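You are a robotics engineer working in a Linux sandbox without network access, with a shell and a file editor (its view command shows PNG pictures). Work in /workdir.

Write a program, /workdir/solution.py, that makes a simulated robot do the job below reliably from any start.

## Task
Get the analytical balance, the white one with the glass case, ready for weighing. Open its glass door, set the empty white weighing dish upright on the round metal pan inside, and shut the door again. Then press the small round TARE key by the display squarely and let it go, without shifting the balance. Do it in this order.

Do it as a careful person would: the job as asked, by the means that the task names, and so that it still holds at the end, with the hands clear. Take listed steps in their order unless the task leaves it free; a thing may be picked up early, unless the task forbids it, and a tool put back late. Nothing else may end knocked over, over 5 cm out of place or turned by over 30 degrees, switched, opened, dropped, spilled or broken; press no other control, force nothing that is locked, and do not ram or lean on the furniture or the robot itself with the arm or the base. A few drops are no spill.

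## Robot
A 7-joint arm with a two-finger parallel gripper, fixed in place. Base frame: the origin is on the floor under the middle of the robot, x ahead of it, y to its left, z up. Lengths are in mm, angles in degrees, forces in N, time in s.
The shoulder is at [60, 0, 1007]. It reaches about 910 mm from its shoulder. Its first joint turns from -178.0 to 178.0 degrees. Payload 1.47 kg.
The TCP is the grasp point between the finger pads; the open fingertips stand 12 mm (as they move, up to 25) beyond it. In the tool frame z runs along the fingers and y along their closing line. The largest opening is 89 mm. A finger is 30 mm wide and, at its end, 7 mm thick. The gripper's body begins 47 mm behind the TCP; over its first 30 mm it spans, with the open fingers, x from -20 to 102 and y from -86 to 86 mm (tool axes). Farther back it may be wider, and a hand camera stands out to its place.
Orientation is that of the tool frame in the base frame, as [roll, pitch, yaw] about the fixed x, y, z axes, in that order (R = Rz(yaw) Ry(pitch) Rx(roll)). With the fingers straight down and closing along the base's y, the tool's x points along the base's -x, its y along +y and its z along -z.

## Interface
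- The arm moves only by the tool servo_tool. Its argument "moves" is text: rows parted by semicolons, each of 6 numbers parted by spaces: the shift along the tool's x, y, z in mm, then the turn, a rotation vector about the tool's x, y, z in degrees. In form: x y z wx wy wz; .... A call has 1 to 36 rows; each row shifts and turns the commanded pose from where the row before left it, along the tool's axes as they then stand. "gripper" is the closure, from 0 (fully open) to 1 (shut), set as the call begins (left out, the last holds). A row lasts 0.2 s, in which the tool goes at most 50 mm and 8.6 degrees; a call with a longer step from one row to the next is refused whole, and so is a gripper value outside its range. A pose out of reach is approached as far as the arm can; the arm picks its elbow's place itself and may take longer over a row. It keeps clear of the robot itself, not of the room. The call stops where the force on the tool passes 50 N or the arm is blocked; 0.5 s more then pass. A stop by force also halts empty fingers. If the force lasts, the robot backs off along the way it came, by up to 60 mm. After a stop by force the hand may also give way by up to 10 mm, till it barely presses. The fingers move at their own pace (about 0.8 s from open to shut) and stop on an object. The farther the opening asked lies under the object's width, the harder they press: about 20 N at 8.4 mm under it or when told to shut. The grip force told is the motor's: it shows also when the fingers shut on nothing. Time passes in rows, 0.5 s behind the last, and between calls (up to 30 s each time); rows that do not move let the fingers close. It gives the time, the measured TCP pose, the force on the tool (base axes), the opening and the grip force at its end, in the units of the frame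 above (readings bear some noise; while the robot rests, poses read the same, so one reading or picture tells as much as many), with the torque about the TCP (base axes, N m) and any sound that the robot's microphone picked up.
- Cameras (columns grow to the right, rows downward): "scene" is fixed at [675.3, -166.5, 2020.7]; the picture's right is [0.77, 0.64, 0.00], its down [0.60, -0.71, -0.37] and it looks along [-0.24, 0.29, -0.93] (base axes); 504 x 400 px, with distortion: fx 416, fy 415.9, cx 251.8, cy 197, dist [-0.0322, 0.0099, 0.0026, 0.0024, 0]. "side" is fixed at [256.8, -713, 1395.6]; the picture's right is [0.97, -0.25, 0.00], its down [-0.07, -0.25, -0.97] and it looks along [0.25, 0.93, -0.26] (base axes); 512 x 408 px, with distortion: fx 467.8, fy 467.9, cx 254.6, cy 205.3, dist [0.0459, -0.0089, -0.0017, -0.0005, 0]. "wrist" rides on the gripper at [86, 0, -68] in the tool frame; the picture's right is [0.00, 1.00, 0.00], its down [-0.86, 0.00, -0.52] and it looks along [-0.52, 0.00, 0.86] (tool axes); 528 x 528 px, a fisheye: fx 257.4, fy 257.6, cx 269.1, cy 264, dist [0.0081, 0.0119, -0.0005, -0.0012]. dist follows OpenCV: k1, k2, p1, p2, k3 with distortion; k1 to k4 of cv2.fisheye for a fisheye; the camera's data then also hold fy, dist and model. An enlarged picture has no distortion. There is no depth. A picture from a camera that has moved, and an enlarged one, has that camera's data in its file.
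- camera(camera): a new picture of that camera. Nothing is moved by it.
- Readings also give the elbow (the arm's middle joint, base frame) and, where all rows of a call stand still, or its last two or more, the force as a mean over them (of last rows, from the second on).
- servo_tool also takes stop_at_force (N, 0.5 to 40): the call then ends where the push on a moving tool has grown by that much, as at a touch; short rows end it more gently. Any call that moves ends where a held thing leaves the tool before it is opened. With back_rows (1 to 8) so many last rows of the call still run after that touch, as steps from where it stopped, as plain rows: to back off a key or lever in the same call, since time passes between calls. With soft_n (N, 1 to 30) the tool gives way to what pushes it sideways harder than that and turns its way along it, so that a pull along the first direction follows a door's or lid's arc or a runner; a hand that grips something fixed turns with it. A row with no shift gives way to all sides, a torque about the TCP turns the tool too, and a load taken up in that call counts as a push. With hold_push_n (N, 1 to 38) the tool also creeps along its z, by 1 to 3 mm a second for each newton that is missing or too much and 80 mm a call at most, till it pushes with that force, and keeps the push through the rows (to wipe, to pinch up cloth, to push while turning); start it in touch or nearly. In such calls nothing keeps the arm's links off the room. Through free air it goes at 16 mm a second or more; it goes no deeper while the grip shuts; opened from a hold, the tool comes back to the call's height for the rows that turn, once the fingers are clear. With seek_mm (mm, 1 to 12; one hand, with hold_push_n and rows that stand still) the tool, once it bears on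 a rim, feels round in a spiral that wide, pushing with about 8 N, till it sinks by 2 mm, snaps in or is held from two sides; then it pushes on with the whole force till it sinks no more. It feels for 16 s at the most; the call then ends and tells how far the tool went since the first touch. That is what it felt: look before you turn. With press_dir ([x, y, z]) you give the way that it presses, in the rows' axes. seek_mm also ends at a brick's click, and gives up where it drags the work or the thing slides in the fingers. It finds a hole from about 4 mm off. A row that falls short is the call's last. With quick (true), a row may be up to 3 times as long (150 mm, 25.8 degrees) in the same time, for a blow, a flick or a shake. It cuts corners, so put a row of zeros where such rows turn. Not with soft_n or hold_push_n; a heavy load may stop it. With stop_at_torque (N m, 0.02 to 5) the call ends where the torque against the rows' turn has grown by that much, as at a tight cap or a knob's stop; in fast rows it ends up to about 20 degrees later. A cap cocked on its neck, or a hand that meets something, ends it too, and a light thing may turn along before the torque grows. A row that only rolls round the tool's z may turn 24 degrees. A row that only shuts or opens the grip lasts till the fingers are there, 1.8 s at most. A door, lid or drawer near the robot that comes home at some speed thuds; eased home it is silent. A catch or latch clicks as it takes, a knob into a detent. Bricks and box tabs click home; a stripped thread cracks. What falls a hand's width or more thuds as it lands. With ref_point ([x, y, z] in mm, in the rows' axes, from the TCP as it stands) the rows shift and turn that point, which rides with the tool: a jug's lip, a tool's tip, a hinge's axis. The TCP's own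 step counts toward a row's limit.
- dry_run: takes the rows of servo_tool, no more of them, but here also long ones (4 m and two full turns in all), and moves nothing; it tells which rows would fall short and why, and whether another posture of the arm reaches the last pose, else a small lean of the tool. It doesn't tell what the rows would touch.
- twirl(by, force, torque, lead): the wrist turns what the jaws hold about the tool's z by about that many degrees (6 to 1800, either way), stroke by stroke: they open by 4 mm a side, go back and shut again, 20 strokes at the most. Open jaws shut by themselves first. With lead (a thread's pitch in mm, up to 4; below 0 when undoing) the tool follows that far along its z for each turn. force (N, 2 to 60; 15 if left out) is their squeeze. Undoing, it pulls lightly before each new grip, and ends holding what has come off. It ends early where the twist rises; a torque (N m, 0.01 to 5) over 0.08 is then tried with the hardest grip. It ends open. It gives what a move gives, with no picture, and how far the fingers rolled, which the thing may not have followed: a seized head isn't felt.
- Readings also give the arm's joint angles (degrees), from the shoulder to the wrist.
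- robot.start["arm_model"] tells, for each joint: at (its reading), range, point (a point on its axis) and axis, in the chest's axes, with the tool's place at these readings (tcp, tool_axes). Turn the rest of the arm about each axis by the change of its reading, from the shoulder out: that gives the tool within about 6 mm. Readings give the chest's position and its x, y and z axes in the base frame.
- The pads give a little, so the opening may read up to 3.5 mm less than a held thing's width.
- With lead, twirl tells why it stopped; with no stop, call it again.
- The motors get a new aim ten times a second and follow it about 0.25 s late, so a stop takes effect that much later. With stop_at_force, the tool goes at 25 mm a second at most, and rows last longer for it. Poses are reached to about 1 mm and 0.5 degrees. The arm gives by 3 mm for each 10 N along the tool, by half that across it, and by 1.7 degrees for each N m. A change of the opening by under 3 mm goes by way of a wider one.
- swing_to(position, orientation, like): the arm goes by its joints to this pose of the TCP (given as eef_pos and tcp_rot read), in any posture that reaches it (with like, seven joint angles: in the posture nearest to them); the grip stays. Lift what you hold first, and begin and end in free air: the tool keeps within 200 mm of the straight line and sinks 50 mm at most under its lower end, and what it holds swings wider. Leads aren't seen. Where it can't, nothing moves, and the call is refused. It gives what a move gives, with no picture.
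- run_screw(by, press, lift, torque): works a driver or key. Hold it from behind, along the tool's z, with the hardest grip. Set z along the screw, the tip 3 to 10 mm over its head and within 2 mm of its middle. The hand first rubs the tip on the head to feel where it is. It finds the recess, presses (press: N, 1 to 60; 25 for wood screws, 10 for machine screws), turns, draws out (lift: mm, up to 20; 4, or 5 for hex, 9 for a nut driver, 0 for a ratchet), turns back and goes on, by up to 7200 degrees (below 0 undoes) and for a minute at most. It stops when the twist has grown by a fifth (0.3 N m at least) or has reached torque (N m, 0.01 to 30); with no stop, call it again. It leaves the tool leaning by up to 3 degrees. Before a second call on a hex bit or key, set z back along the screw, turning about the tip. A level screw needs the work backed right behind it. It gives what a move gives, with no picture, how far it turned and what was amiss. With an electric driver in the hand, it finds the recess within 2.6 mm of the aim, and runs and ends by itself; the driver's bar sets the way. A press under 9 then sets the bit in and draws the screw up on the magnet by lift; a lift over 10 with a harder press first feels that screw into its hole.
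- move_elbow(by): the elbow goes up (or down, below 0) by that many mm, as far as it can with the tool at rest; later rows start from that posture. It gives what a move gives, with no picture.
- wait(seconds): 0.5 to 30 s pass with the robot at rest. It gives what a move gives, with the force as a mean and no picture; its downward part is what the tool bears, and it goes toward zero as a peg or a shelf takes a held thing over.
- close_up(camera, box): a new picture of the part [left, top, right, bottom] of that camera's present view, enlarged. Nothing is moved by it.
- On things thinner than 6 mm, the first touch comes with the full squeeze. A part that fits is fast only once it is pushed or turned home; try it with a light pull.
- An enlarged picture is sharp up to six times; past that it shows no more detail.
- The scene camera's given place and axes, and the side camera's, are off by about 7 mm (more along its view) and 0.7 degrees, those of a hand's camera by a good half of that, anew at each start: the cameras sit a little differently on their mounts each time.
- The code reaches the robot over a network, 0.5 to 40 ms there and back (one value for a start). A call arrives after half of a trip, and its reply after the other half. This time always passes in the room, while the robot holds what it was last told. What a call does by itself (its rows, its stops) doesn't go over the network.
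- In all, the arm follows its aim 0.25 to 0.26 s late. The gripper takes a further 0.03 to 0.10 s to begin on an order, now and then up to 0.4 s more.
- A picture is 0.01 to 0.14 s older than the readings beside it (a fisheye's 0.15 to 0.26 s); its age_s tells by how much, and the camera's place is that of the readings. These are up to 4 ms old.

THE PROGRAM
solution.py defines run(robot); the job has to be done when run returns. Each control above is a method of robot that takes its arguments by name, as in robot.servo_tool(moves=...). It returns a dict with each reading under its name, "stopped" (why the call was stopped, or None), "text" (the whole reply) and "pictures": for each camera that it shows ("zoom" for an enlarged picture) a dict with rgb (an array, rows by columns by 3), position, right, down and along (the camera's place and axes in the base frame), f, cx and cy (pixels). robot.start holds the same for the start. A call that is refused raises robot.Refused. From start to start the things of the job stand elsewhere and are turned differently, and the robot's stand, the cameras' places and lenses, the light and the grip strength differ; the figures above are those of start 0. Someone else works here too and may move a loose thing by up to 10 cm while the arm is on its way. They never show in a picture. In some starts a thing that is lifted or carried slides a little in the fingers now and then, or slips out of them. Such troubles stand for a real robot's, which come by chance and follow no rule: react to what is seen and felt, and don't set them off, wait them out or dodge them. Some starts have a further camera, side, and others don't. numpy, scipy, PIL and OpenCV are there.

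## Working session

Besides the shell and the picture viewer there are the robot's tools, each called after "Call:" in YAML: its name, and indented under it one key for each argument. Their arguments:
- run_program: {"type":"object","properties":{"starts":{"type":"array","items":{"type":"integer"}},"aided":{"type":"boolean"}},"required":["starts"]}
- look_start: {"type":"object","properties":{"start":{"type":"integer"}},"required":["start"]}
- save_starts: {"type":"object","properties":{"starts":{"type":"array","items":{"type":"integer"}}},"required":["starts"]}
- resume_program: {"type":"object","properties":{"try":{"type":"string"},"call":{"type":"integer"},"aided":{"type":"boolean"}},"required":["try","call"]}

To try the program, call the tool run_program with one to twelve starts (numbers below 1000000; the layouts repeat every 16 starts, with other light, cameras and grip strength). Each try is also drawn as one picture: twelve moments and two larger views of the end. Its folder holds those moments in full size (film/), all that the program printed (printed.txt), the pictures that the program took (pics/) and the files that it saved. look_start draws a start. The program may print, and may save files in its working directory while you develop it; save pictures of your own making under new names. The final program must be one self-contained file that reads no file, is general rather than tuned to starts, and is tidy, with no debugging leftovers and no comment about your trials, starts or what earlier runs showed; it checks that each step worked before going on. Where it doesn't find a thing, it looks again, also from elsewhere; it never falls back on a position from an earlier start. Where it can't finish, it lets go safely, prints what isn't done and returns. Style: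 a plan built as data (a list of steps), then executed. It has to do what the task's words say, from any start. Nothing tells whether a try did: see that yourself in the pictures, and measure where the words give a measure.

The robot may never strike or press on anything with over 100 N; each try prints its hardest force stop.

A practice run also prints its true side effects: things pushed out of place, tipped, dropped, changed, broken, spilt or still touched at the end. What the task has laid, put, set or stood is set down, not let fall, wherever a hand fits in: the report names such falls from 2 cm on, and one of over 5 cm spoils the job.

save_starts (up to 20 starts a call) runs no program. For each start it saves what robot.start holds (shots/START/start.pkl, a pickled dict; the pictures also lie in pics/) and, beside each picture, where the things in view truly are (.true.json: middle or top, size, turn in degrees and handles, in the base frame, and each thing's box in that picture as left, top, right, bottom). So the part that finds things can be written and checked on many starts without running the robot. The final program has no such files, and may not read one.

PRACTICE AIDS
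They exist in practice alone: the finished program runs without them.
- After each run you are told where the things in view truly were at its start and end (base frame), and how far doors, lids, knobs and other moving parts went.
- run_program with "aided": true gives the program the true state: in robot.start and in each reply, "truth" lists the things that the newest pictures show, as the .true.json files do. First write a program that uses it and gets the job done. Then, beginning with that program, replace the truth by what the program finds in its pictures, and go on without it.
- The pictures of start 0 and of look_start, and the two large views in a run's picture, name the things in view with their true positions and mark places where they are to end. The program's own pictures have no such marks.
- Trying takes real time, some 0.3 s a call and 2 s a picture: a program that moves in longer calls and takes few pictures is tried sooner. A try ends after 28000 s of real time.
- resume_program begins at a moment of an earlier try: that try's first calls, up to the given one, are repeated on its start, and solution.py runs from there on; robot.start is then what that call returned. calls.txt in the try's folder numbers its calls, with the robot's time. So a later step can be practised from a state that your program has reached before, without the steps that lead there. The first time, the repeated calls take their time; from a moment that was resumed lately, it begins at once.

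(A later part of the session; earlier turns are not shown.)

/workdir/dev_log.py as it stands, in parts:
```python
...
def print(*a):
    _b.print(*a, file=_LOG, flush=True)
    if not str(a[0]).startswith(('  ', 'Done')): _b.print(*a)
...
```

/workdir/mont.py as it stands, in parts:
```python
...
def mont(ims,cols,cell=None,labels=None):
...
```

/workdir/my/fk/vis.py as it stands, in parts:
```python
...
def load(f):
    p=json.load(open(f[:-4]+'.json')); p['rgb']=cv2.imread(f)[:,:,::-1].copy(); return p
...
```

```bash
cd /workdir && cat mont.py; ls runs/046_start7343 runs/046_start7343/pics | head -100; for d in runs/046_*; do echo "== $d"; cat $d/printed.txt | head -20; done
```

```text
import sys,cv2,numpy as np
def mont(ims,cols,cell=None,labels=None):
    if cell is None: cell=(max(i.shape[1] for i in ims),max(i.shape[0] for i in ims))
    rows=(len(ims)+cols-1)//cols
    M=np.zeros((rows*cell[1],cols*cell[0],3),np.uint8)
    for k,im in enumerate(ims):
        s=min(cell[0]/im.shape[1],cell[1]/im.shape[0])
        im=cv2.resize(im,(int(im.shape[1]*s),int(im.shape[0]*s)),interpolation=cv2.INTER_AREA if s<1 else cv2.INTER_CUBIC)
        r,c=divmod(k,cols)
        M[r*cell[1]:r*cell[1]+im.shape[0],c*cell[0]:c*cell[0]+im.shape[1]]=im
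        if labels: cv2.putText(M,str(labels[k]),(c*cell[0]+4,r*cell[1]+18),0,0.6,(0,0,255),2)
    return M
if __name__=='__main__':
    out,cols,w,h=sys.argv[1],*map(int,sys.argv[2:5])
    fs=sys.argv[5:]
    cv2.imwrite(out,mont([cv2.imread(f) for f in fs],cols,(w,h),[f.split('/')[1]+' '+f.split('/')[-1][:-4] if '/' in f else f for f in fs]))
runs/046_start7343:
calls.txt
film
film.png
pics
printed.txt
solution.py

runs/046_start7343/pics:
000_scene.json
000_scene.png
000_side.json
000_side.png
000_wrist.json
000_wrist.png
002_scene.json
002_scene.png
004_wrist.json
004_wrist.png
006_side.json
006_side.png
015_wrist.json
015_wrist.png
021_wrist.json
021_wrist.png
025_wrist.json
025_wrist.png
028_wrist.json
028_wrist.png
032_wrist.json
032_wrist.png
035_wrist.json
035_wrist.png
039_wrist.json
039_wrist.png
083_wrist.json
083_wrist.png
086_wrist.json
086_wrist.png
091_wrist.json
091_wrist.png
094_wrist.json
094_wrist.png
102_wrist.json
102_wrist.png
105_wrist.json
105_wrist.png
109_wrist.json
109_wrist.png
128_wrist.json
128_wrist.png
131_wrist.json
131_wrist.png
141_wrist.json
141_wrist.png
145_wrist.json
145_wrist.png
148_wrist.json
148_wrist.png
155_wrist.json
155_wrist.png
159_wrist.json
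159_wrist.png
170_wrist.json
170_wrist.png
173_wrist.json
173_wrist.png
176_wrist.json
176_wrist.png
215_wrist.json
215_wrist.png
218_wrist.json
218_wrist.png
221_wrist.json
221_wrist.png
234_wrist.json
234_wrist.png
== runs/046_start7004
Done: find the balance.
Done: measure where the balance stands.
Done: open the glass door.
Done: set the dish on the pan.
Done: shut the glass door.
Done: press TARE.
Done: take the hand clear.
== runs/046_start7117
Done: find the balance.
Done: measure where the balance stands.
Done: open the glass door.
Done: set the dish on the pan.
Done: shut the glass door.
Done: press TARE.
Done: take the hand clear.
== runs/046_start7230
Done: find the balance.
Done: measure where the balance stands.
Done: open the glass door.
Done: set the dish on the pan.
Done: shut the glass door.
Done: press TARE.
Done: take the hand clear.
== runs/046_start7343
Done: find the balance.
Done: measure where the balance stands.
Done: open the glass door.
Could not set the dish on the pan: a move was cut short: stopped in row 3: the held thing left the tool; the commanded pose is now the measured one.
Done: set the dish on the pan.
Done: shut the glass door.
Done: press TARE.
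Done: take the hand clear.
== runs/046_start7456
Done: find the balance.
Done: measure where the balance stands.
Done: open the glass door.
Done: set the dish on the pan.
Done: shut the glass door.
Done: press TARE.
Done: take the hand clear.
== runs/046_start7569
Done: find the balance.
Done: measure where the balance stands.
Done: open the glass door.
Done: set the dish on the pan.
Done: shut the glass door.
Done: press TARE.
Done: take the hand clear.
== runs/046_start7682
Done: find the balance.
Done: measure where the balance stands.
Done: open the glass door.
Done: set the dish on the pan.
Done: shut the glass door.
Done: press TARE.
Done: take the hand clear.
== runs/046_start7795
Done: find the balance.
Done: measure where the balance stands.
Done: open the glass door.
Done: set the dish on the pan.
Done: shut the glass door.
Done: press TARE.
Done: take the hand clear.
== runs/046_start7908
Done: find the balance.
Done: measure where the balance stands.
Done: open the glass door.
Done: set the dish on the pan.
Done: shut the glass door.
Done: press TARE.
Done: take the hand clear.
== runs/046_start8021
Done: find the balance.
Done: measure where the balance stands.
Done: open the glass door.
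Done: set the dish on the pan.
Done: shut the glass door.
Done: press TARE.
Done: take the hand clear.
== runs/046_start8134
Done: find the balance.
Done: measure where the balance stands.
Done: open the glass door.
Done: set the dish on the pan.
Done: shut the glass door.
Done: press TARE.
Done: take the hand clear.
== runs/046_start8247
Done: find the balance.
Done: measure where the balance stands.
Done: open the glass door.
Done: set the dish on the pan.
Done: shut the glass door.
Done: press TARE.
Done: take the hand clear.
```

```bash
cd /workdir && cat > my/finals.py <<'EOF'
import sys,glob,cv2
sys.path.insert(0,'/workdir')
from mont import mont
ims,labs=[],[]
for d in sorted(glob.glob(f'runs/{sys.argv[1]}_*')):
    f=sorted(glob.glob(d+'/pics/*_wrist.png'))[-1]
    ims.append(cv2.imread(f)[90:340,140:400]); labs.append(d.split('start')[1])
cv2.imwrite(sys.argv[2],mont(ims,4,(390,375),labs))
EOF
python3 my/finals.py 046 my/final046.png; sed -n 100,150p runs/046_start7343/calls.txt | cut -c1-200
```

```text
100 144.9 s swing_to
101 146.3 s swing_to
102 147.0 s servo_tool
103 150.2 s servo_tool
104 151.2 s wait
105 151.2 s camera
106 153.5 s servo_tool
107 154.5 s wait
108 154.5 s camera
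109 158.4 s swing_to
110 159.3 s swing_to
111 160.2 s swing_to
112 161.1 s swing_to
113 162.0 s swing_to
114 162.8 s swing_to
115 166.4 s servo_tool
116 167.4 s wait
117 167.5 s camera
118 170.1 s servo_tool
119 171.1 s wait
120 171.1 s camera
121 173.7 s servo_tool
122 174.7 s wait
123 174.7 s camera
124 175.9 s servo_tool
125 177.0 s servo_tool
126 178.3 s swing_to
127 180.5 s servo_tool
128 181.5 s wait
129 181.5 s camera
130 185.5 s servo_tool
131 188.6 s servo_tool
132 189.6 s wait
133 189.6 s camera
134 190.9 s servo_tool
135 191.9 s wait
136 197.0 s servo_tool
137 197.9 s servo_tool
138 199.2 s servo_tool
139 201.9 s servo_tool
140 203.8 s servo_tool
141 204.8 s wait
142 204.8 s camera
143 207.2 s servo_tool
144 208.2 s wait
145 208.2 s camera
146 210.5 s servo_tool
147 211.5 s wait
148 211.5 s camera
149 213.6 s servo_tool
150 215.1 s servo_tool
```

View /workdir/my/final046.png

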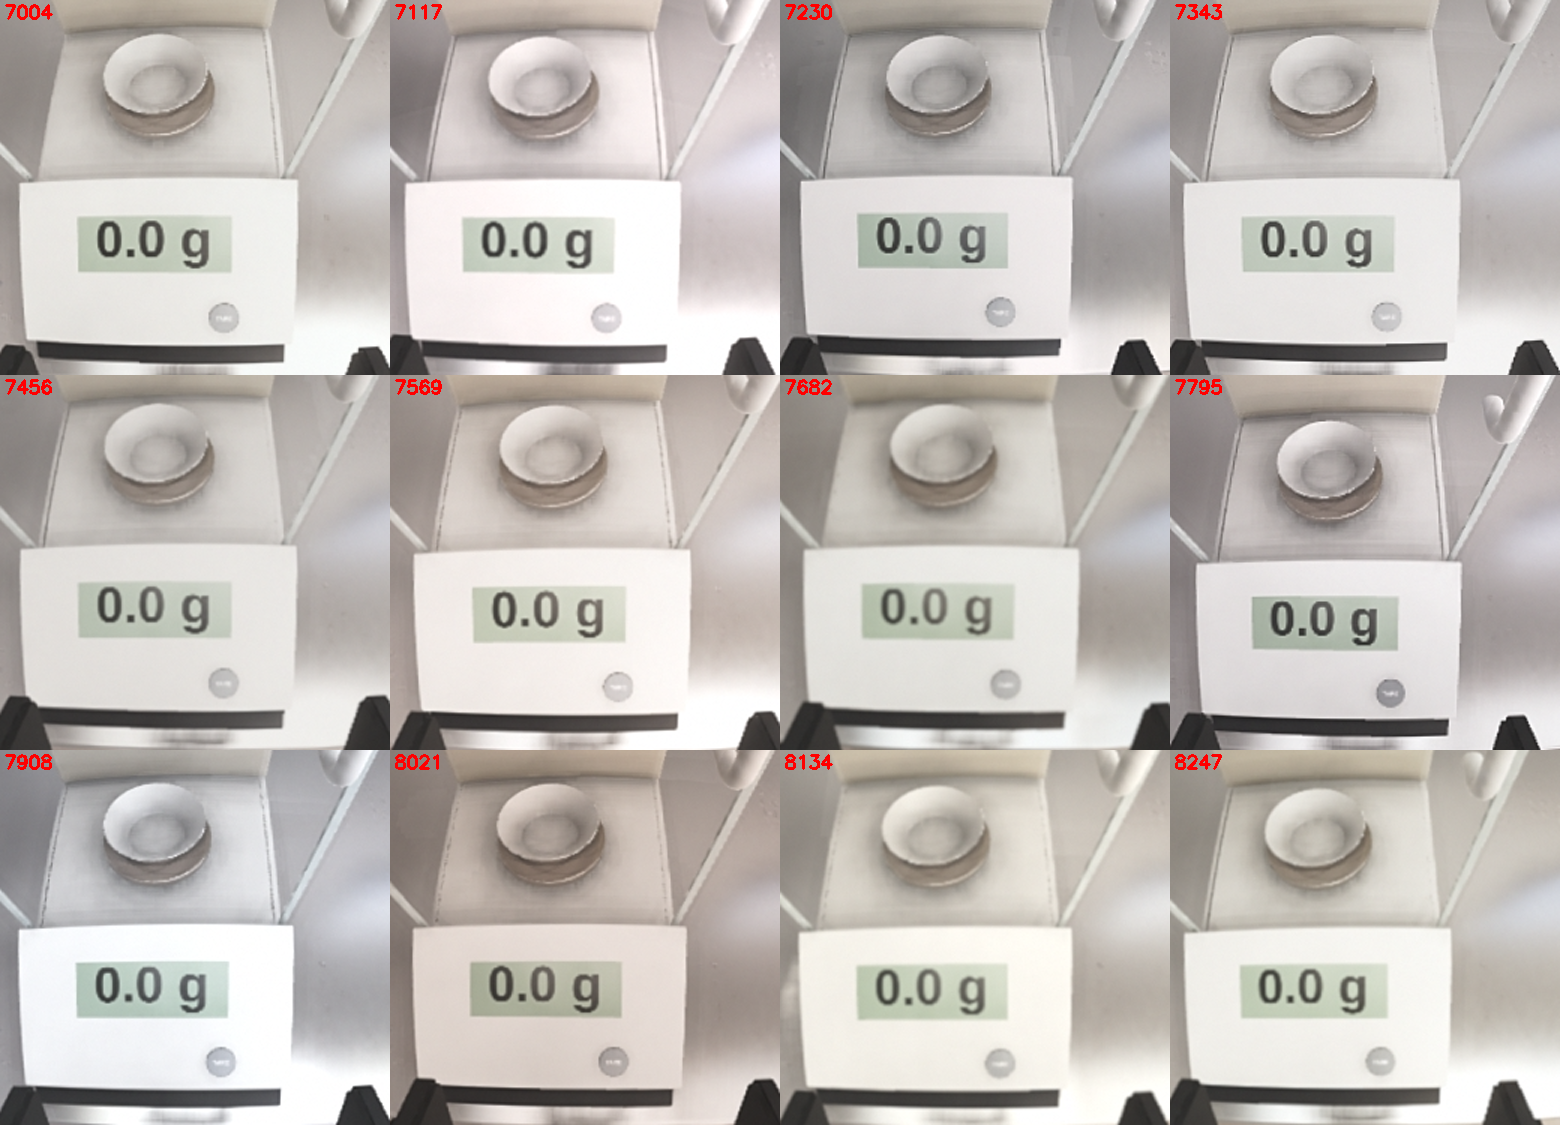

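```bash
cd /workdir && python3 mont.py my/m.png 4 390 390 runs/046_start7343/pics/{102,105,109,128,131,141,145,148}_wrist.png; for k in 102 105 109 128 131 141 145 148; do python3 -c "
import json;d=json.load(open('runs/046_start7343/pics/${k}_wrist.json'));print($k,d.get('position'))"; done
```

```text
102 [613.2, 80.1, 1155.0]
105 [650.4, 142.1, 1071.6]
109 [665.1, 166.4, 1036.7]
128 [571.1, 97.1, 1397.4]
131 [549.4, 101.3, 1309.4]
141 [609.3, 88.4, 1155.3]
145 [659.7, 137.6, 1071.5]
148 [681.3, 158.1, 1037.8]
```

View /workdir/my/m.png

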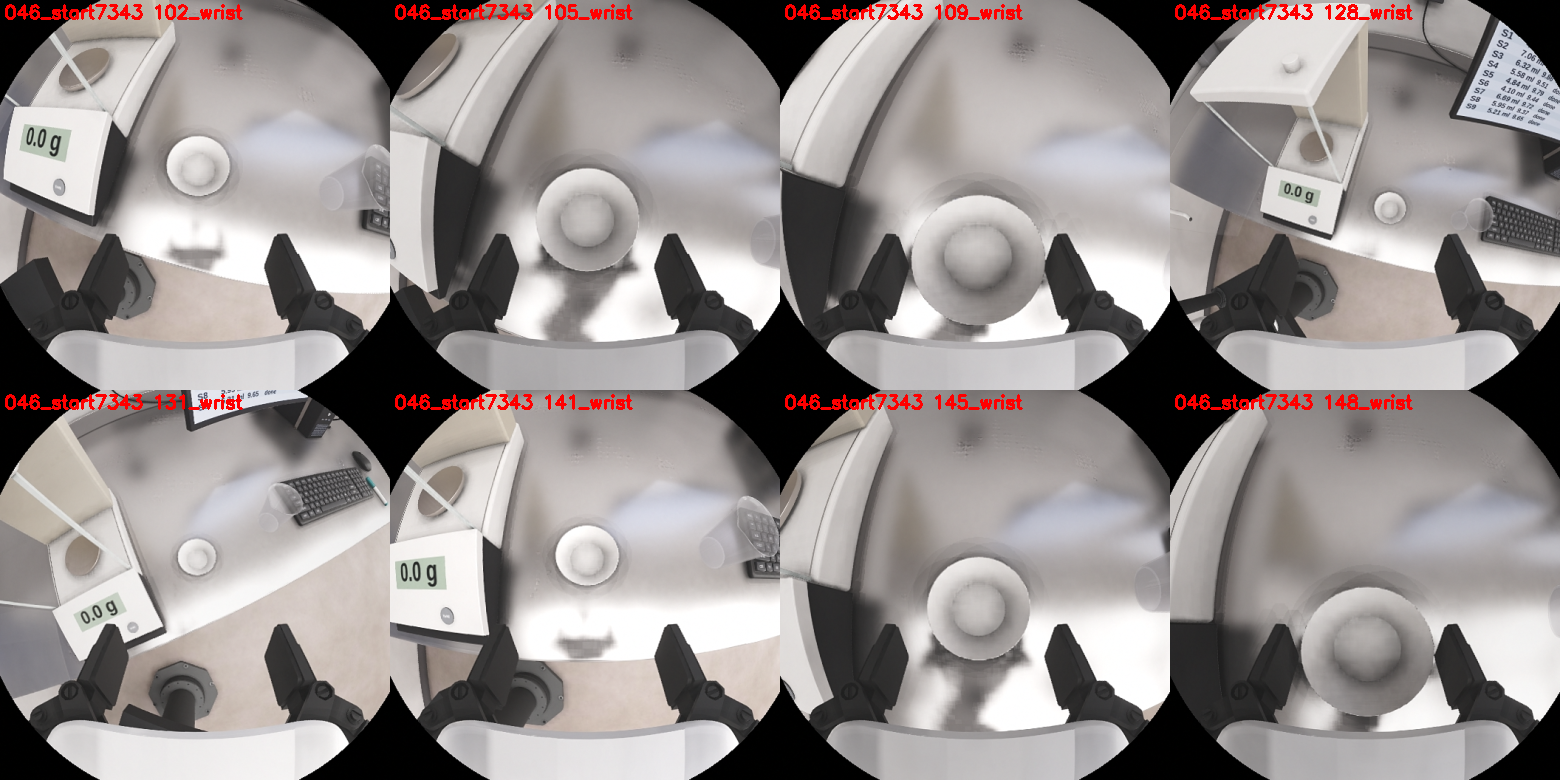

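Call:
run_program:
  starts: [8360,8473,8586,8699,8812,8925,9038,9151,9264,9377,9490,9603]

```text
start 8360: the program ran to its end; ended at 264 s after 168 calls; force stops 0; side effects: none; picture: runs/047_start8360/film.png
truly, at the start (base frame, mm): analytical balance door middle [582.0, -52.0, 1118.0], turned to 0.0 degrees (shut 0.0, open 100.0); weighing dish middle [498.0, -226.0, 912.0], turned 74.0 degrees; analytical balance pan top [670.0, -50.0, 974.0], turned 0.0 degrees; analytical balance tare key middle [490.0, -100.0, 956.0], slid to -0.0 (shut 0.0, open 2.0)
truly, at the end (base frame, mm): analytical balance door middle [582.0, -52.0, 1118.0], turned to 0.0 degrees (shut 0.0, open 100.0); weighing dish middle [671.0, -51.0, 986.0], turned 13.0 degrees; analytical balance pan top [670.0, -50.0, 974.0], turned 0.0 degrees; analytical balance tare key middle [490.0, -100.0, 956.0], slid to -0.0 (shut 0.0, open 2.0); analytical balance middle [638.0, -50.0, 1092.0], turned 0.0 degrees; analytical balance weighing pan middle [670.0, -50.0, 970.0], slid to 0.0 (shut 0.0, open 1.0)
truly, parts that move: analytical balance door turns from 0 (shut) to 100 (open) degrees: 0 at the start, 0 to 97.6 on the way, 0 at the end; analytical balance tare key slides from 0 (shut) to 2 (open) mm: -0 at the start, -0 to -0 on the way, -0 at the end; analytical balance weighing pan slides from 0 (shut) to 1 (open) mm: -0 at the start, -0 to -0 on the way, 0 at the end; archive drawer slides from 0 (shut) to 380 (open) mm: 0 at the start, 0 to 0 on the way, 0 at the end; storage drawer slides from 0 (shut) to 380 (open) mm: 0 at the start, 0 to 0 on the way, 0 at the end
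Done: find the balance.
Done: measure where the balance stands.
Done: open the glass door.
Done: set the dish on the pan.
Done: shut the glass door.
Done: press TARE.
Done: take the hand clear.

start 8473: the program ran to its end; ended at 258 s after 171 calls; force stops 0; side effects: none; picture: runs/047_start8473/film.png
truly, at the start (base frame, mm): analytical balance door middle [520.0, 233.0, 1118.0], turned to 0.0 degrees (shut 0.0, open 100.0); weighing dish middle [690.0, 18.0, 912.0], turned -24.0 degrees; analytical balance pan top [580.0, 297.0, 974.0], turned 45.0 degrees; analytical balance tare key middle [488.0, 134.0, 956.0], slid to -0.0 (shut 0.0, open 2.0)
truly, at the end (base frame, mm): analytical balance door middle [520.0, 233.0, 1118.0], turned to 0.0 degrees (shut 0.0, open 100.0); weighing dish middle [581.0, 297.0, 986.0], turned -14.0 degrees; analytical balance pan top [580.0, 297.0, 974.0], turned 45.0 degrees; analytical balance tare key middle [488.0, 134.0, 956.0], slid to -0.0 (shut 0.0, open 2.0); analytical balance middle [557.0, 274.0, 1092.0], turned 45.0 degrees; analytical balance weighing pan middle [580.0, 297.0, 970.0], slid to 0.0 (shut 0.0, open 1.0)
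truly, parts that move: analytical balance door turns from 0 (shut) to 100 (open) degrees: 0 at the start, 0 to 98.5 on the way, 0 at the end; analytical balance tare key slides from 0 (shut) to 2 (open) mm: -0 at the start, -0 to -0 on the way, -0 at the end; analytical balance weighing pan slides from 0 (shut) to 1 (open) mm: -0 at the start, -0 to -0 on the way, 0 at the end; archive drawer slides from 0 (shut) to 380 (open) mm: 0 at the start, 0 to 0 on the way, 0 at the end; storage drawer slides from 0 (shut) to 380 (open) mm: 0 at the start, 0 to 0 on the way, 0 at the end
Done: find the balance.
Done: measure where the balance stands.
Done: open the glass door.
Done: set the dish on the pan.
Done: shut the glass door.
Done: press TARE.
Done: take the hand clear.

start 8586: the program ran to its end; ended at 298 s after 198 calls; force stops 0; side effects: none; picture: runs/047_start8586/film.png
truly, at the start (base frame, mm): analytical balance door middle [520.0, 233.0, 1118.0], turned to 0.0 degrees (shut 0.0, open 100.0); weighing dish middle [740.0, 64.0, 912.0], turned 1.0 degrees; analytical balance pan top [580.0, 297.0, 974.0], turned 45.0 degrees; analytical balance tare key middle [488.0, 134.0, 956.0], slid to -0.0 (shut 0.0, open 2.0)
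truly, at the end (base frame, mm): analytical balance door middle [520.0, 233.0, 1118.0], turned to 0.0 degrees (shut 0.0, open 100.0); weighing dish middle [580.0, 296.0, 986.0], turned -10.0 degrees; analytical balance pan top [580.0, 297.0, 974.0], turned 45.0 degrees; analytical balance tare key middle [488.0, 134.0, 956.0], slid to -0.0 (shut 0.0, open 2.0); analytical balance middle [557.0, 274.0, 1092.0], turned 45.0 degrees; analytical balance weighing pan middle [580.0, 297.0, 970.0], slid to 0.0 (shut 0.0, open 1.0)
truly, parts that move: analytical balance door turns from 0 (shut) to 100 (open) degrees: 0 at the start, 0 to 96.8 on the way, 0 at the end; analytical balance tare key slides from 0 (shut) to 2 (open) mm: -0 at the start, -0 to -0 on the way, -0 at the end; analytical balance weighing pan slides from 0 (shut) to 1 (open) mm: -0 at the start, -0 to -0 on the way, 0 at the end; archive drawer slides from 0 (shut) to 380 (open) mm: 0 at the start, 0 to 0 on the way, 0 at the end; storage drawer slides from 0 (shut) to 380 (open) mm: 0 at the start, 0 to 0 on the way, 0 at the end
Done: find the balance.
Done: measure where the balance stands.
Done: open the glass door.
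Done: set the dish on the pan.
Done: shut the glass door.
Could not press TARE: the display does not read zero.
Done: press TARE.
Done: take the hand clear.

start 8699: the program ran to its end; ended at 286 s after 195 calls; force stops 0; side effects: none; picture: runs/047_start8699/film.png
truly, at the start (base frame, mm): analytical balance door middle [152.0, 583.0, 1118.0], turned to 0.0 degrees (shut 0.0, open 100.0); weighing dish middle [388.0, 503.0, 912.0], turned 176.0 degrees; analytical balance pan top [150.0, 670.0, 974.0], turned 90.0 degrees; analytical balance tare key middle [200.0, 490.0, 956.0], slid to -0.0 (shut 0.0, open 2.0)
truly, at the end (base frame, mm): analytical balance door middle [152.0, 583.0, 1118.0], turned to 0.0 degrees (shut 0.0, open 100.0); weighing dish middle [149.0, 670.0, 986.0], turned -173.0 degrees; analytical balance pan top [150.0, 670.0, 974.0], turned 90.0 degrees; analytical balance tare key middle [200.0, 490.0, 956.0], slid to -0.0 (shut 0.0, open 2.0); analytical balance middle [150.0, 638.0, 1092.0], turned 90.0 degrees; analytical balance weighing pan middle [150.0, 670.0, 970.0], slid to 0.0 (shut 0.0, open 1.0)
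truly, parts that move: analytical balance door turns from 0 (shut) to 100 (open) degrees: 0 at the start, 0 to 97.7 on the way, 0 at the end; analytical balance tare key slides from 0 (shut) to 2 (open) mm: -0 at the start, -0 to -0 on the way, -0 at the end; analytical balance weighing pan slides from 0 (shut) to 1 (open) mm: -0 at the start, -0 to 0.1 on the way, 0 at the end; archive drawer slides from 0 (shut) to 380 (open) mm: 0 at the start, 0 to 0 on the way, 0 at the end; storage drawer slides from 0 (shut) to 380 (open) mm: 0 at the start, 0 to 0 on the way, 0 at the end
Done: find the balance.
Done: measure where the balance stands.
Done: open the glass door.
Done: set the dish on the pan.
Done: shut the glass door.
Done: press TARE.
Done: take the hand clear.

start 8812: the program ran to its end; ended at 280 s after 188 calls; force stops 0; side effects: none; picture: runs/047_start8812/film.png
truly, at the start (base frame, mm): analytical balance door middle [202.0, 532.0, 1118.0], turned to 0.0 degrees (shut 0.0, open 100.0); weighing dish middle [392.0, 530.0, 912.0], turned -29.0 degrees; analytical balance pan top [200.0, 620.0, 974.0], turned 90.0 degrees; analytical balance tare key middle [250.0, 440.0, 956.0], slid to -0.0 (shut 0.0, open 2.0)
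truly, at the end (base frame, mm): analytical balance door middle [202.0, 532.0, 1118.0], turned to 0.0 degrees (shut 0.0, open 100.0); weighing dish middle [202.0, 621.0, 986.0], turned -56.0 degrees; analytical balance pan top [200.0, 620.0, 974.0], turned 90.0 degrees; analytical balance tare key middle [250.0, 440.0, 956.0], slid to -0.0 (shut 0.0, open 2.0); analytical balance middle [200.0, 587.0, 1092.0], turned 90.0 degrees; analytical balance weighing pan middle [200.0, 620.0, 970.0], slid to 0.0 (shut 0.0, open 1.0)
truly, parts that move: analytical balance door turns from 0 (shut) to 100 (open) degrees: 0 at the start, 0 to 97.1 on the way, 0 at the end; analytical balance tare key slides from 0 (shut) to 2 (open) mm: -0 at the start, -0 to -0 on the way, -0 at the end; analytical balance weighing pan slides from 0 (shut) to 1 (open) mm: -0 at the start, -0 to 0.1 on the way, 0 at the end; archive drawer slides from 0 (shut) to 380 (open) mm: 0 at the start, 0 to 0 on the way, 0 at the end; storage drawer slides from 0 (shut) to 380 (open) mm: 0 at the start, 0 to 0 on the way, 0 at the end
Done: find the balance.
Done: measure where the balance stands.
Done: open the glass door.
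Done: set the dish on the pan.
Done: shut the glass door.
Done: press TARE.
Done: take the hand clear.

start 8925: the program ran to its end; ended at 278 s after 189 calls; force stops 0; side effects: none; picture: runs/047_start8925/film.png
truly, at the start (base frame, mm): analytical balance door middle [202.0, 532.0, 1118.0], turned to 0.0 degrees (shut 0.0, open 100.0); weighing dish middle [463.0, 437.0, 912.0], turned -132.0 degrees; analytical balance pan top [200.0, 620.0, 974.0], turned 90.0 degrees; analytical balance tare key middle [250.0, 440.0, 956.0], slid to -0.0 (shut 0.0, open 2.0)
truly, at the end (base frame, mm): analytical balance door middle [202.0, 532.0, 1118.0], turned to 0.0 degrees (shut 0.0, open 100.0); weighing dish middle [199.0, 622.0, 986.0], turned -123.0 degrees; analytical balance pan top [200.0, 620.0, 974.0], turned 90.0 degrees; analytical balance tare key middle [250.0, 440.0, 956.0], slid to -0.0 (shut 0.0, open 2.0); analytical balance middle [200.0, 588.0, 1092.0], turned 90.0 degrees; analytical balance weighing pan middle [200.0, 620.0, 970.0], slid to 0.0 (shut 0.0, open 1.0)
truly, parts that move: analytical balance door turns from 0 (shut) to 100 (open) degrees: 0 at the start, 0 to 98.2 on the way, 0 at the end; analytical balance tare key slides from 0 (shut) to 2 (open) mm: -0 at the start, -0 to -0 on the way, -0 at the end; analytical balance weighing pan slides from 0 (shut) to 1 (open) mm: -0 at the start, -0 to 0.1 on the way, 0 at the end; archive drawer slides from 0 (shut) to 380 (open) mm: 0 at the start, 0 to 0 on the way, 0 at the end; storage drawer slides from 0 (shut) to 380 (open) mm: 0 at the start, 0 to 0 on the way, 0 at the end
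Done: find the balance.
Done: measure where the balance stands.
Done: open the glass door.
Done: set the dish on the pan.
Done: shut the glass door.
Done: press TARE.
Done: take the hand clear.

start 9038: the program ran to its end; ended at 265 s after 173 calls; force stops 0; side effects: none; picture: runs/047_start9038/film.png
truly, at the start (base frame, mm): analytical balance door middle [555.0, 269.0, 1118.0], turned to 0.0 degrees (shut 0.0, open 100.0); weighing dish middle [639.0, 27.0, 912.0], turned 50.0 degrees; analytical balance pan top [615.0, 332.0, 974.0], turned 45.0 degrees; analytical balance tare key middle [523.0, 170.0, 956.0], slid to -0.0 (shut 0.0, open 2.0)
truly, at the end (base frame, mm): analytical balance door middle [555.0, 269.0, 1118.0], turned to 0.0 degrees (shut 0.0, open 100.0); weighing dish middle [617.0, 333.0, 986.0], turned 60.0 degrees; analytical balance pan top [615.0, 332.0, 974.0], turned 45.0 degrees; analytical balance tare key middle [523.0, 170.0, 956.0], slid to -0.0 (shut 0.0, open 2.0); analytical balance middle [592.0, 309.0, 1092.0], turned 45.0 degrees; analytical balance weighing pan middle [615.0, 332.0, 970.0], slid to 0.0 (shut 0.0, open 1.0)
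truly, parts that move: analytical balance door turns from 0 (shut) to 100 (open) degrees: 0 at the start, 0 to 97.7 on the way, 0 at the end; analytical balance tare key slides from 0 (shut) to 2 (open) mm: -0 at the start, -0 to -0 on the way, -0 at the end; analytical balance weighing pan slides from 0 (shut) to 1 (open) mm: -0 at the start, -0 to -0 on the way, 0 at the end; archive drawer slides from 0 (shut) to 380 (open) mm: 0 at the start, 0 to 0 on the way, 0 at the end; storage drawer slides from 0 (shut) to 380 (open) mm: 0 at the start, 0 to 0 on the way, 0 at the end
Done: find the balance.
Done: measure where the balance stands.
Done: open the glass door.
Done: set the dish on the pan.
Done: shut the glass door.
Done: press TARE.
Done: take the hand clear.

start 9151: the program ran to its end; ended at 253 s after 168 calls; force stops 0; side effects: none; picture: runs/047_start9151/film.png
truly, at the start (base frame, mm): analytical balance door middle [520.0, 304.0, 1118.0], turned to 0.0 degrees (shut 0.0, open 100.0); weighing dish middle [656.0, 147.0, 912.0], turned -17.0 degrees; analytical balance pan top [580.0, 368.0, 974.0], turned 45.0 degrees; analytical balance tare key middle [488.0, 205.0, 956.0], slid to -0.0 (shut 0.0, open 2.0)
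truly, at the end (base frame, mm): analytical balance door middle [520.0, 304.0, 1118.0], turned to 0.0 degrees (shut 0.0, open 100.0); weighing dish middle [579.0, 369.0, 986.0], turned -28.0 degrees; analytical balance pan top [580.0, 368.0, 974.0], turned 45.0 degrees; analytical balance tare key middle [488.0, 205.0, 956.0], slid to -0.0 (shut 0.0, open 2.0); analytical balance middle [557.0, 345.0, 1092.0], turned 45.0 degrees; analytical balance weighing pan middle [580.0, 368.0, 970.0], slid to 0.0 (shut 0.0, open 1.0)
truly, parts that move: analytical balance door turns from 0 (shut) to 100 (open) degrees: 0 at the start, 0 to 98 on the way, 0 at the end; analytical balance tare key slides from 0 (shut) to 2 (open) mm: -0 at the start, -0 to -0 on the way, -0 at the end; analytical balance weighing pan slides from 0 (shut) to 1 (open) mm: -0 at the start, -0 to 0.2 on the way, 0 at the end; archive drawer slides from 0 (shut) to 380 (open) mm: 0 at the start, 0 to 0 on the way, 0 at the end; storage drawer slides from 0 (shut) to 380 (open) mm: 0 at the start, 0 to 0 on the way, 0 at the end
Done: find the balance.
Done: measure where the balance stands.
Done: open the glass door.
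Done: set the dish on the pan.
Done: shut the glass door.
Done: press TARE.
Done: take the hand clear.

start 9264: the program ran to its end; ended at 293 s after 189 calls; force stops 0; side effects: none; picture: runs/047_start9264/film.png
truly, at the start (base frame, mm): analytical balance door middle [449.0, 375.0, 1118.0], turned to 0.0 degrees (shut 0.0, open 100.0); weighing dish middle [702.0, -38.0, 912.0], turned -33.0 degrees; analytical balance pan top [509.0, 438.0, 974.0], turned 45.0 degrees; analytical balance tare key middle [417.0, 276.0, 956.0], slid to -0.0 (shut 0.0, open 2.0)
truly, at the end (base frame, mm): analytical balance door middle [449.0, 375.0, 1118.0], turned to 0.0 degrees (shut 0.0, open 100.0); weighing dish middle [510.0, 438.0, 986.0], turned -27.0 degrees; analytical balance pan top [509.0, 438.0, 974.0], turned 45.0 degrees; analytical balance tare key middle [417.0, 276.0, 956.0], slid to -0.0 (shut 0.0, open 2.0); analytical balance middle [486.0, 415.0, 1092.0], turned 45.0 degrees; analytical balance weighing pan middle [509.0, 438.0, 970.0], slid to 0.0 (shut 0.0, open 1.0)
truly, parts that move: analytical balance door turns from 0 (shut) to 100 (open) degrees: 0 at the start, 0 to 98.5 on the way, 0 at the end; analytical balance tare key slides from 0 (shut) to 2 (open) mm: -0 at the start, -0 to -0 on the way, -0 at the end; analytical balance weighing pan slides from 0 (shut) to 1 (open) mm: -0 at the start, -0 to 0.1 on the way, 0 at the end; archive drawer slides from 0 (shut) to 380 (open) mm: 0 at the start, 0 to 0 on the way, 0 at the end; storage drawer slides from 0 (shut) to 380 (open) mm: 0 at the start, 0 to 0 on the way, 0 at the end
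Done: find the balance.
Done: measure where the balance stands.
Done: open the glass door.
Done: set the dish on the pan.
Done: shut the glass door.
Done: press TARE.
Done: take the hand clear.

start 9377: the program ran to its end; ended at 301 s after 202 calls; force stops 0; side effects: none; picture: runs/047_start9377/film.png
truly, at the start (base frame, mm): analytical balance door middle [520.0, 304.0, 1118.0], turned to 0.0 degrees (shut 0.0, open 100.0); weighing dish middle [735.0, 37.0, 912.0], turned -90.0 degrees; analytical balance pan top [580.0, 368.0, 974.0], turned 45.0 degrees; analytical balance tare key middle [488.0, 205.0, 956.0], slid to -0.0 (shut 0.0, open 2.0)
truly, at the end (base frame, mm): analytical balance door middle [520.0, 304.0, 1118.0], turned to 0.0 degrees (shut 0.0, open 100.0); weighing dish middle [581.0, 369.0, 986.0], turned -58.0 degrees; analytical balance pan top [580.0, 368.0, 974.0], turned 45.0 degrees; analytical balance tare key middle [488.0, 205.0, 956.0], slid to -0.0 (shut 0.0, open 2.0); analytical balance middle [557.0, 345.0, 1092.0], turned 45.0 degrees; analytical balance weighing pan middle [580.0, 368.0, 970.0], slid to 0.0 (shut 0.0, open 1.0)
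truly, parts that move: analytical balance door turns from 0 (shut) to 100 (open) degrees: 0 at the start, 0 to 98.4 on the way, 0 at the end; analytical balance tare key slides from 0 (shut) to 2 (open) mm: -0 at the start, -0 to -0 on the way, -0 at the end; analytical balance weighing pan slides from 0 (shut) to 1 (open) mm: -0 at the start, -0 to -0 on the way, 0 at the end; archive drawer slides from 0 (shut) to 380 (open) mm: 0 at the start, 0 to 0 on the way, 0 at the end; storage drawer slides from 0 (shut) to 380 (open) mm: 0 at the start, 0 to 0 on the way, 0 at the end
Done: find the balance.
Done: measure where the balance stands.
Done: open the glass door.
Could not set the dish on the pan: a move was cut short: stopped in row 14: the held thing left the tool; the commanded pose is now the measured one.
Done: set the dish on the pan.
Done: shut the glass door.
Done: press TARE.
Done: take the hand clear.

start 9490: the program ran to its end; ended at 278 s after 186 calls; force stops 0; side effects: none; picture: runs/047_start9490/film.png
truly, at the start (base frame, mm): analytical balance door middle [152.0, 583.0, 1118.0], turned to 0.0 degrees (shut 0.0, open 100.0); weighing dish middle [417.0, 515.0, 912.0], turned 162.0 degrees; analytical balance pan top [150.0, 670.0, 974.0], turned 90.0 degrees; analytical balance tare key middle [200.0, 490.0, 956.0], slid to -0.0 (shut 0.0, open 2.0); analytical balance middle [150.0, 638.0, 1092.0], turned 90.0 degrees
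truly, at the end (base frame, mm): analytical balance door middle [152.0, 582.0, 1118.0], turned to 0.0 degrees (shut 0.0, open 100.0); weighing dish middle [150.0, 672.0, 986.0], turned 171.0 degrees; analytical balance pan top [150.0, 670.0, 974.0], turned 90.0 degrees; analytical balance tare key middle [200.0, 490.0, 956.0], slid to -0.0 (shut 0.0, open 2.0); analytical balance middle [150.0, 638.0, 1092.0], turned 90.0 degrees; analytical balance weighing pan middle [150.0, 670.0, 970.0], slid to 0.0 (shut 0.0, open 1.0)
truly, parts that move: analytical balance door turns from 0 (shut) to 100 (open) degrees: 0 at the start, 0 to 97.1 on the way, 0 at the end; analytical balance tare key slides from 0 (shut) to 2 (open) mm: -0 at the start, -0 to -0 on the way, -0 at the end; analytical balance weighing pan slides from 0 (shut) to 1 (open) mm: -0 at the start, -0 to -0 on the way, 0 at the end; archive drawer slides from 0 (shut) to 380 (open) mm: 0 at the start, 0 to 0 on the way, 0 at the end; storage drawer slides from 0 (shut) to 380 (open) mm: 0 at the start, 0 to 0 on the way, 0 at the end
Done: find the balance.
Done: measure where the balance stands.
Done: open the glass door.
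Done: set the dish on the pan.
Done: shut the glass door.
Done: press TARE.
Done: take the hand clear.

start 9603: the program ran to its end; ended at 270 s after 171 calls; force stops 0; side effects: none; picture: runs/047_start9603/film.png
truly, at the start (base frame, mm): analytical balance door middle [532.0, 98.0, 1118.0], turned to 0.0 degrees (shut 0.0, open 100.0); weighing dish middle [605.0, -67.0, 912.0], turned -94.0 degrees; analytical balance pan top [620.0, 100.0, 974.0], turned 0.0 degrees; analytical balance tare key middle [440.0, 50.0, 956.0], slid to -0.0 (shut 0.0, open 2.0); analytical balance middle [588.0, 100.0, 1092.0], turned 0.0 degrees
truly, at the end (base frame, mm): analytical balance door middle [532.0, 98.0, 1118.0], turned to 0.0 degrees (shut 0.0, open 100.0); weighing dish middle [622.0, 100.0, 986.0], turned -164.0 degrees; analytical balance pan top [620.0, 100.0, 974.0], turned 0.0 degrees; analytical balance tare key middle [440.0, 50.0, 956.0], slid to -0.0 (shut 0.0, open 2.0); analytical balance middle [588.0, 100.0, 1092.0], turned 0.0 degrees; analytical balance weighing pan middle [620.0, 100.0, 970.0], slid to 0.0 (shut 0.0, open 1.0)
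truly, parts that move: analytical balance door turns from 0 (shut) to 100 (open) degrees: 0 at the start, 0 to 98.3 on the way, 0 at the end; analytical balance tare key slides from 0 (shut) to 2 (open) mm: -0 at the start, -0 to -0 on the way, -0 at the end; analytical balance weighing pan slides from 0 (shut) to 1 (open) mm: -0 at the start, -0 to 0.1 on the way, 0 at the end; archive drawer slides from 0 (shut) to 380 (open) mm: 0 at the start, 0 to 0 on the way, 0 at the end; storage drawer slides from 0 (shut) to 380 (open) mm: 0 at the start, 0 to 0 on the way, 0 at the end
Done: find the balance.
Done: measure where the balance stands.
Done: open the glass door.
Done: set the dish on the pan.
Done: shut the glass door.
Done: press TARE.
Done: take the hand clear.
```

```bash
cd /workdir && cat > my/finals2.py <<'EOF'
import sys,glob,cv2
sys.path.insert(0,'/workdir')
from mont import mont
ims,labs=[],[]
for d in sorted(glob.glob(f'runs/{sys.argv[1]}_*')):
    fs=sorted(glob.glob(d+'/pics/*_wrist.png'))
    for f,l in ((fs[-2],'before'),(fs[-1],'after')):
        ims.append(cv2.imread(f)[90:340,140:400]); labs.append(d.split('start')[1]+' '+l)
cv2.imwrite(sys.argv[2],mont(ims,6,(260,250),labs))
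EOF
python3 my/finals2.py 047 my/final047.png; ls runs/047_start9377/pics | grep wrist.png | tr '\n' ' '; echo;  ls runs/047_start8586/pics | grep wrist.png | tr '\n' ' '
```

```text
000_wrist.png 004_wrist.png 015_wrist.png 022_wrist.png 026_wrist.png 029_wrist.png 033_wrist.png 036_wrist.png 040_wrist.png 085_wrist.png 088_wrist.png 093_wrist.png 096_wrist.png 104_wrist.png 107_wrist.png 111_wrist.png 128_wrist.png 132_wrist.png 142_wrist.png 146_wrist.png 149_wrist.png 155_wrist.png 159_wrist.png 170_wrist.png 173_wrist.png 176_wrist.png 216_wrist.png 219_wrist.png 222_wrist.png 235_wrist.png 
000_wrist.png 004_wrist.png 016_wrist.png 023_wrist.png 027_wrist.png 030_wrist.png 034_wrist.png 037_wrist.png 042_wrist.png 086_wrist.png 089_wrist.png 094_wrist.png 097_wrist.png 105_wrist.png 108_wrist.png 114_wrist.png 117_wrist.png 121_wrist.png 127_wrist.png 132_wrist.png 142_wrist.png 146_wrist.png 149_wrist.png 189_wrist.png 192_wrist.png 196_wrist.png 209_wrist.png 218_wrist.png 231_wrist.png 
```

View /workdir/my/final047.png

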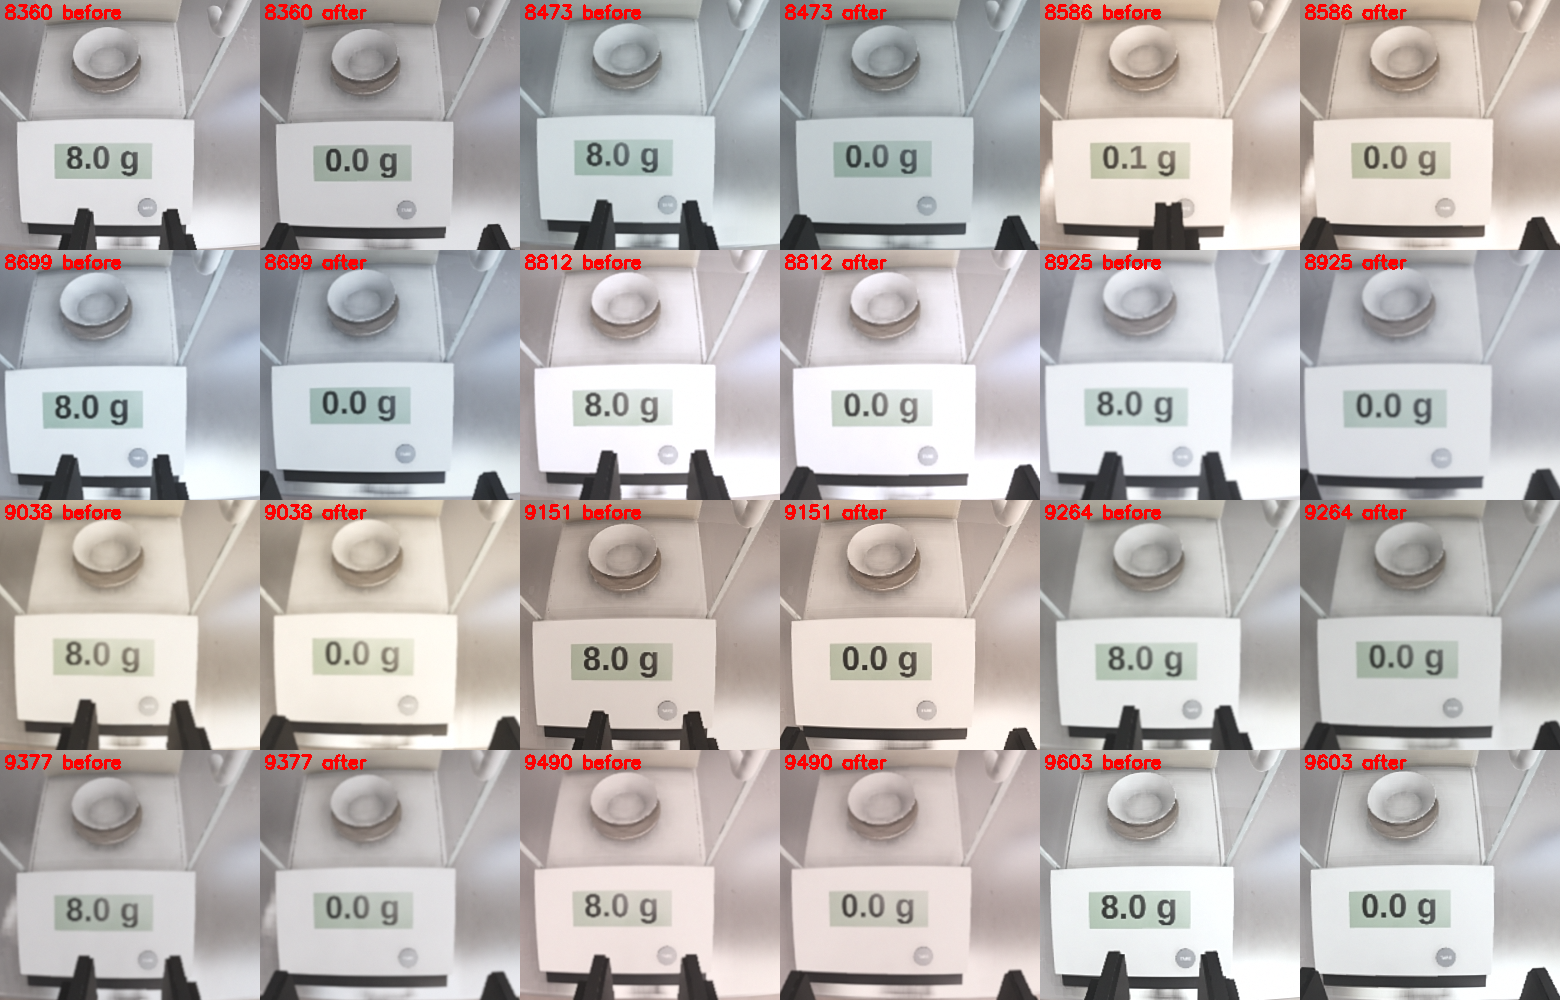

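View /workdir/runs/047_start9377/film.png

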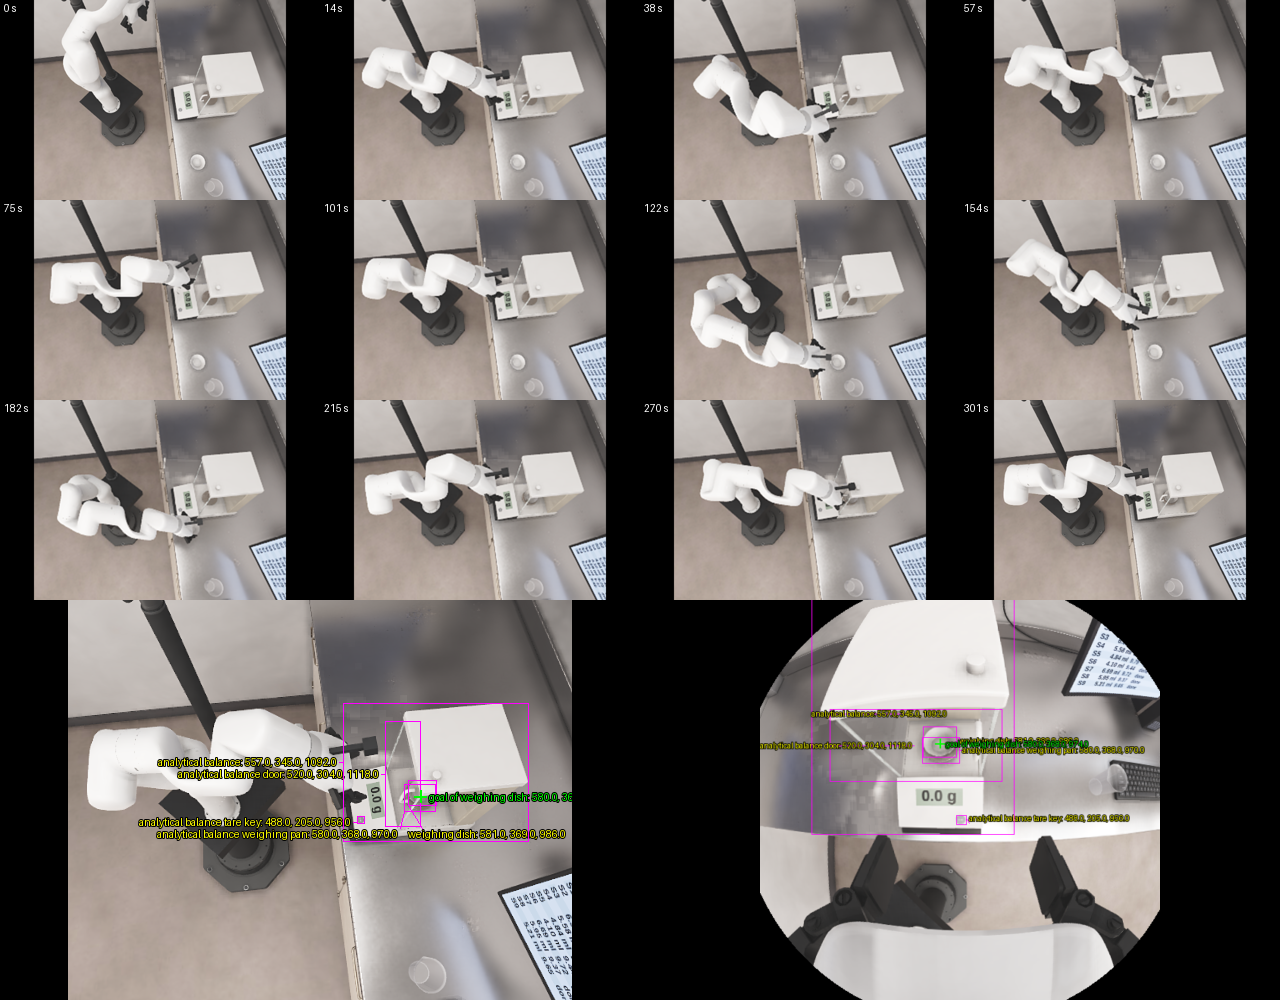

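```bash
cd /workdir && cmp solution.py runs/047_start9603/solution.py && cmp solution.py runs/046_start7004/solution.py && echo "same file as in both batches"; grep -nE "open\(|pickle|imwrite|truth|np\.(load|save)" solution.py; grep -h "Could not\|Not done" runs/04[67]_*/printed.txt
```

```text
same file as in both batches
956:def check_open(job):
Could not set the dish on the pan: a move was cut short: stopped in row 3: the held thing left the tool; the commanded pose is now the measured one.
Could not press TARE: the display does not read zero.
Could not set the dish on the pan: a move was cut short: stopped in row 14: the held thing left the tool; the commanded pose is now the measured one.
```

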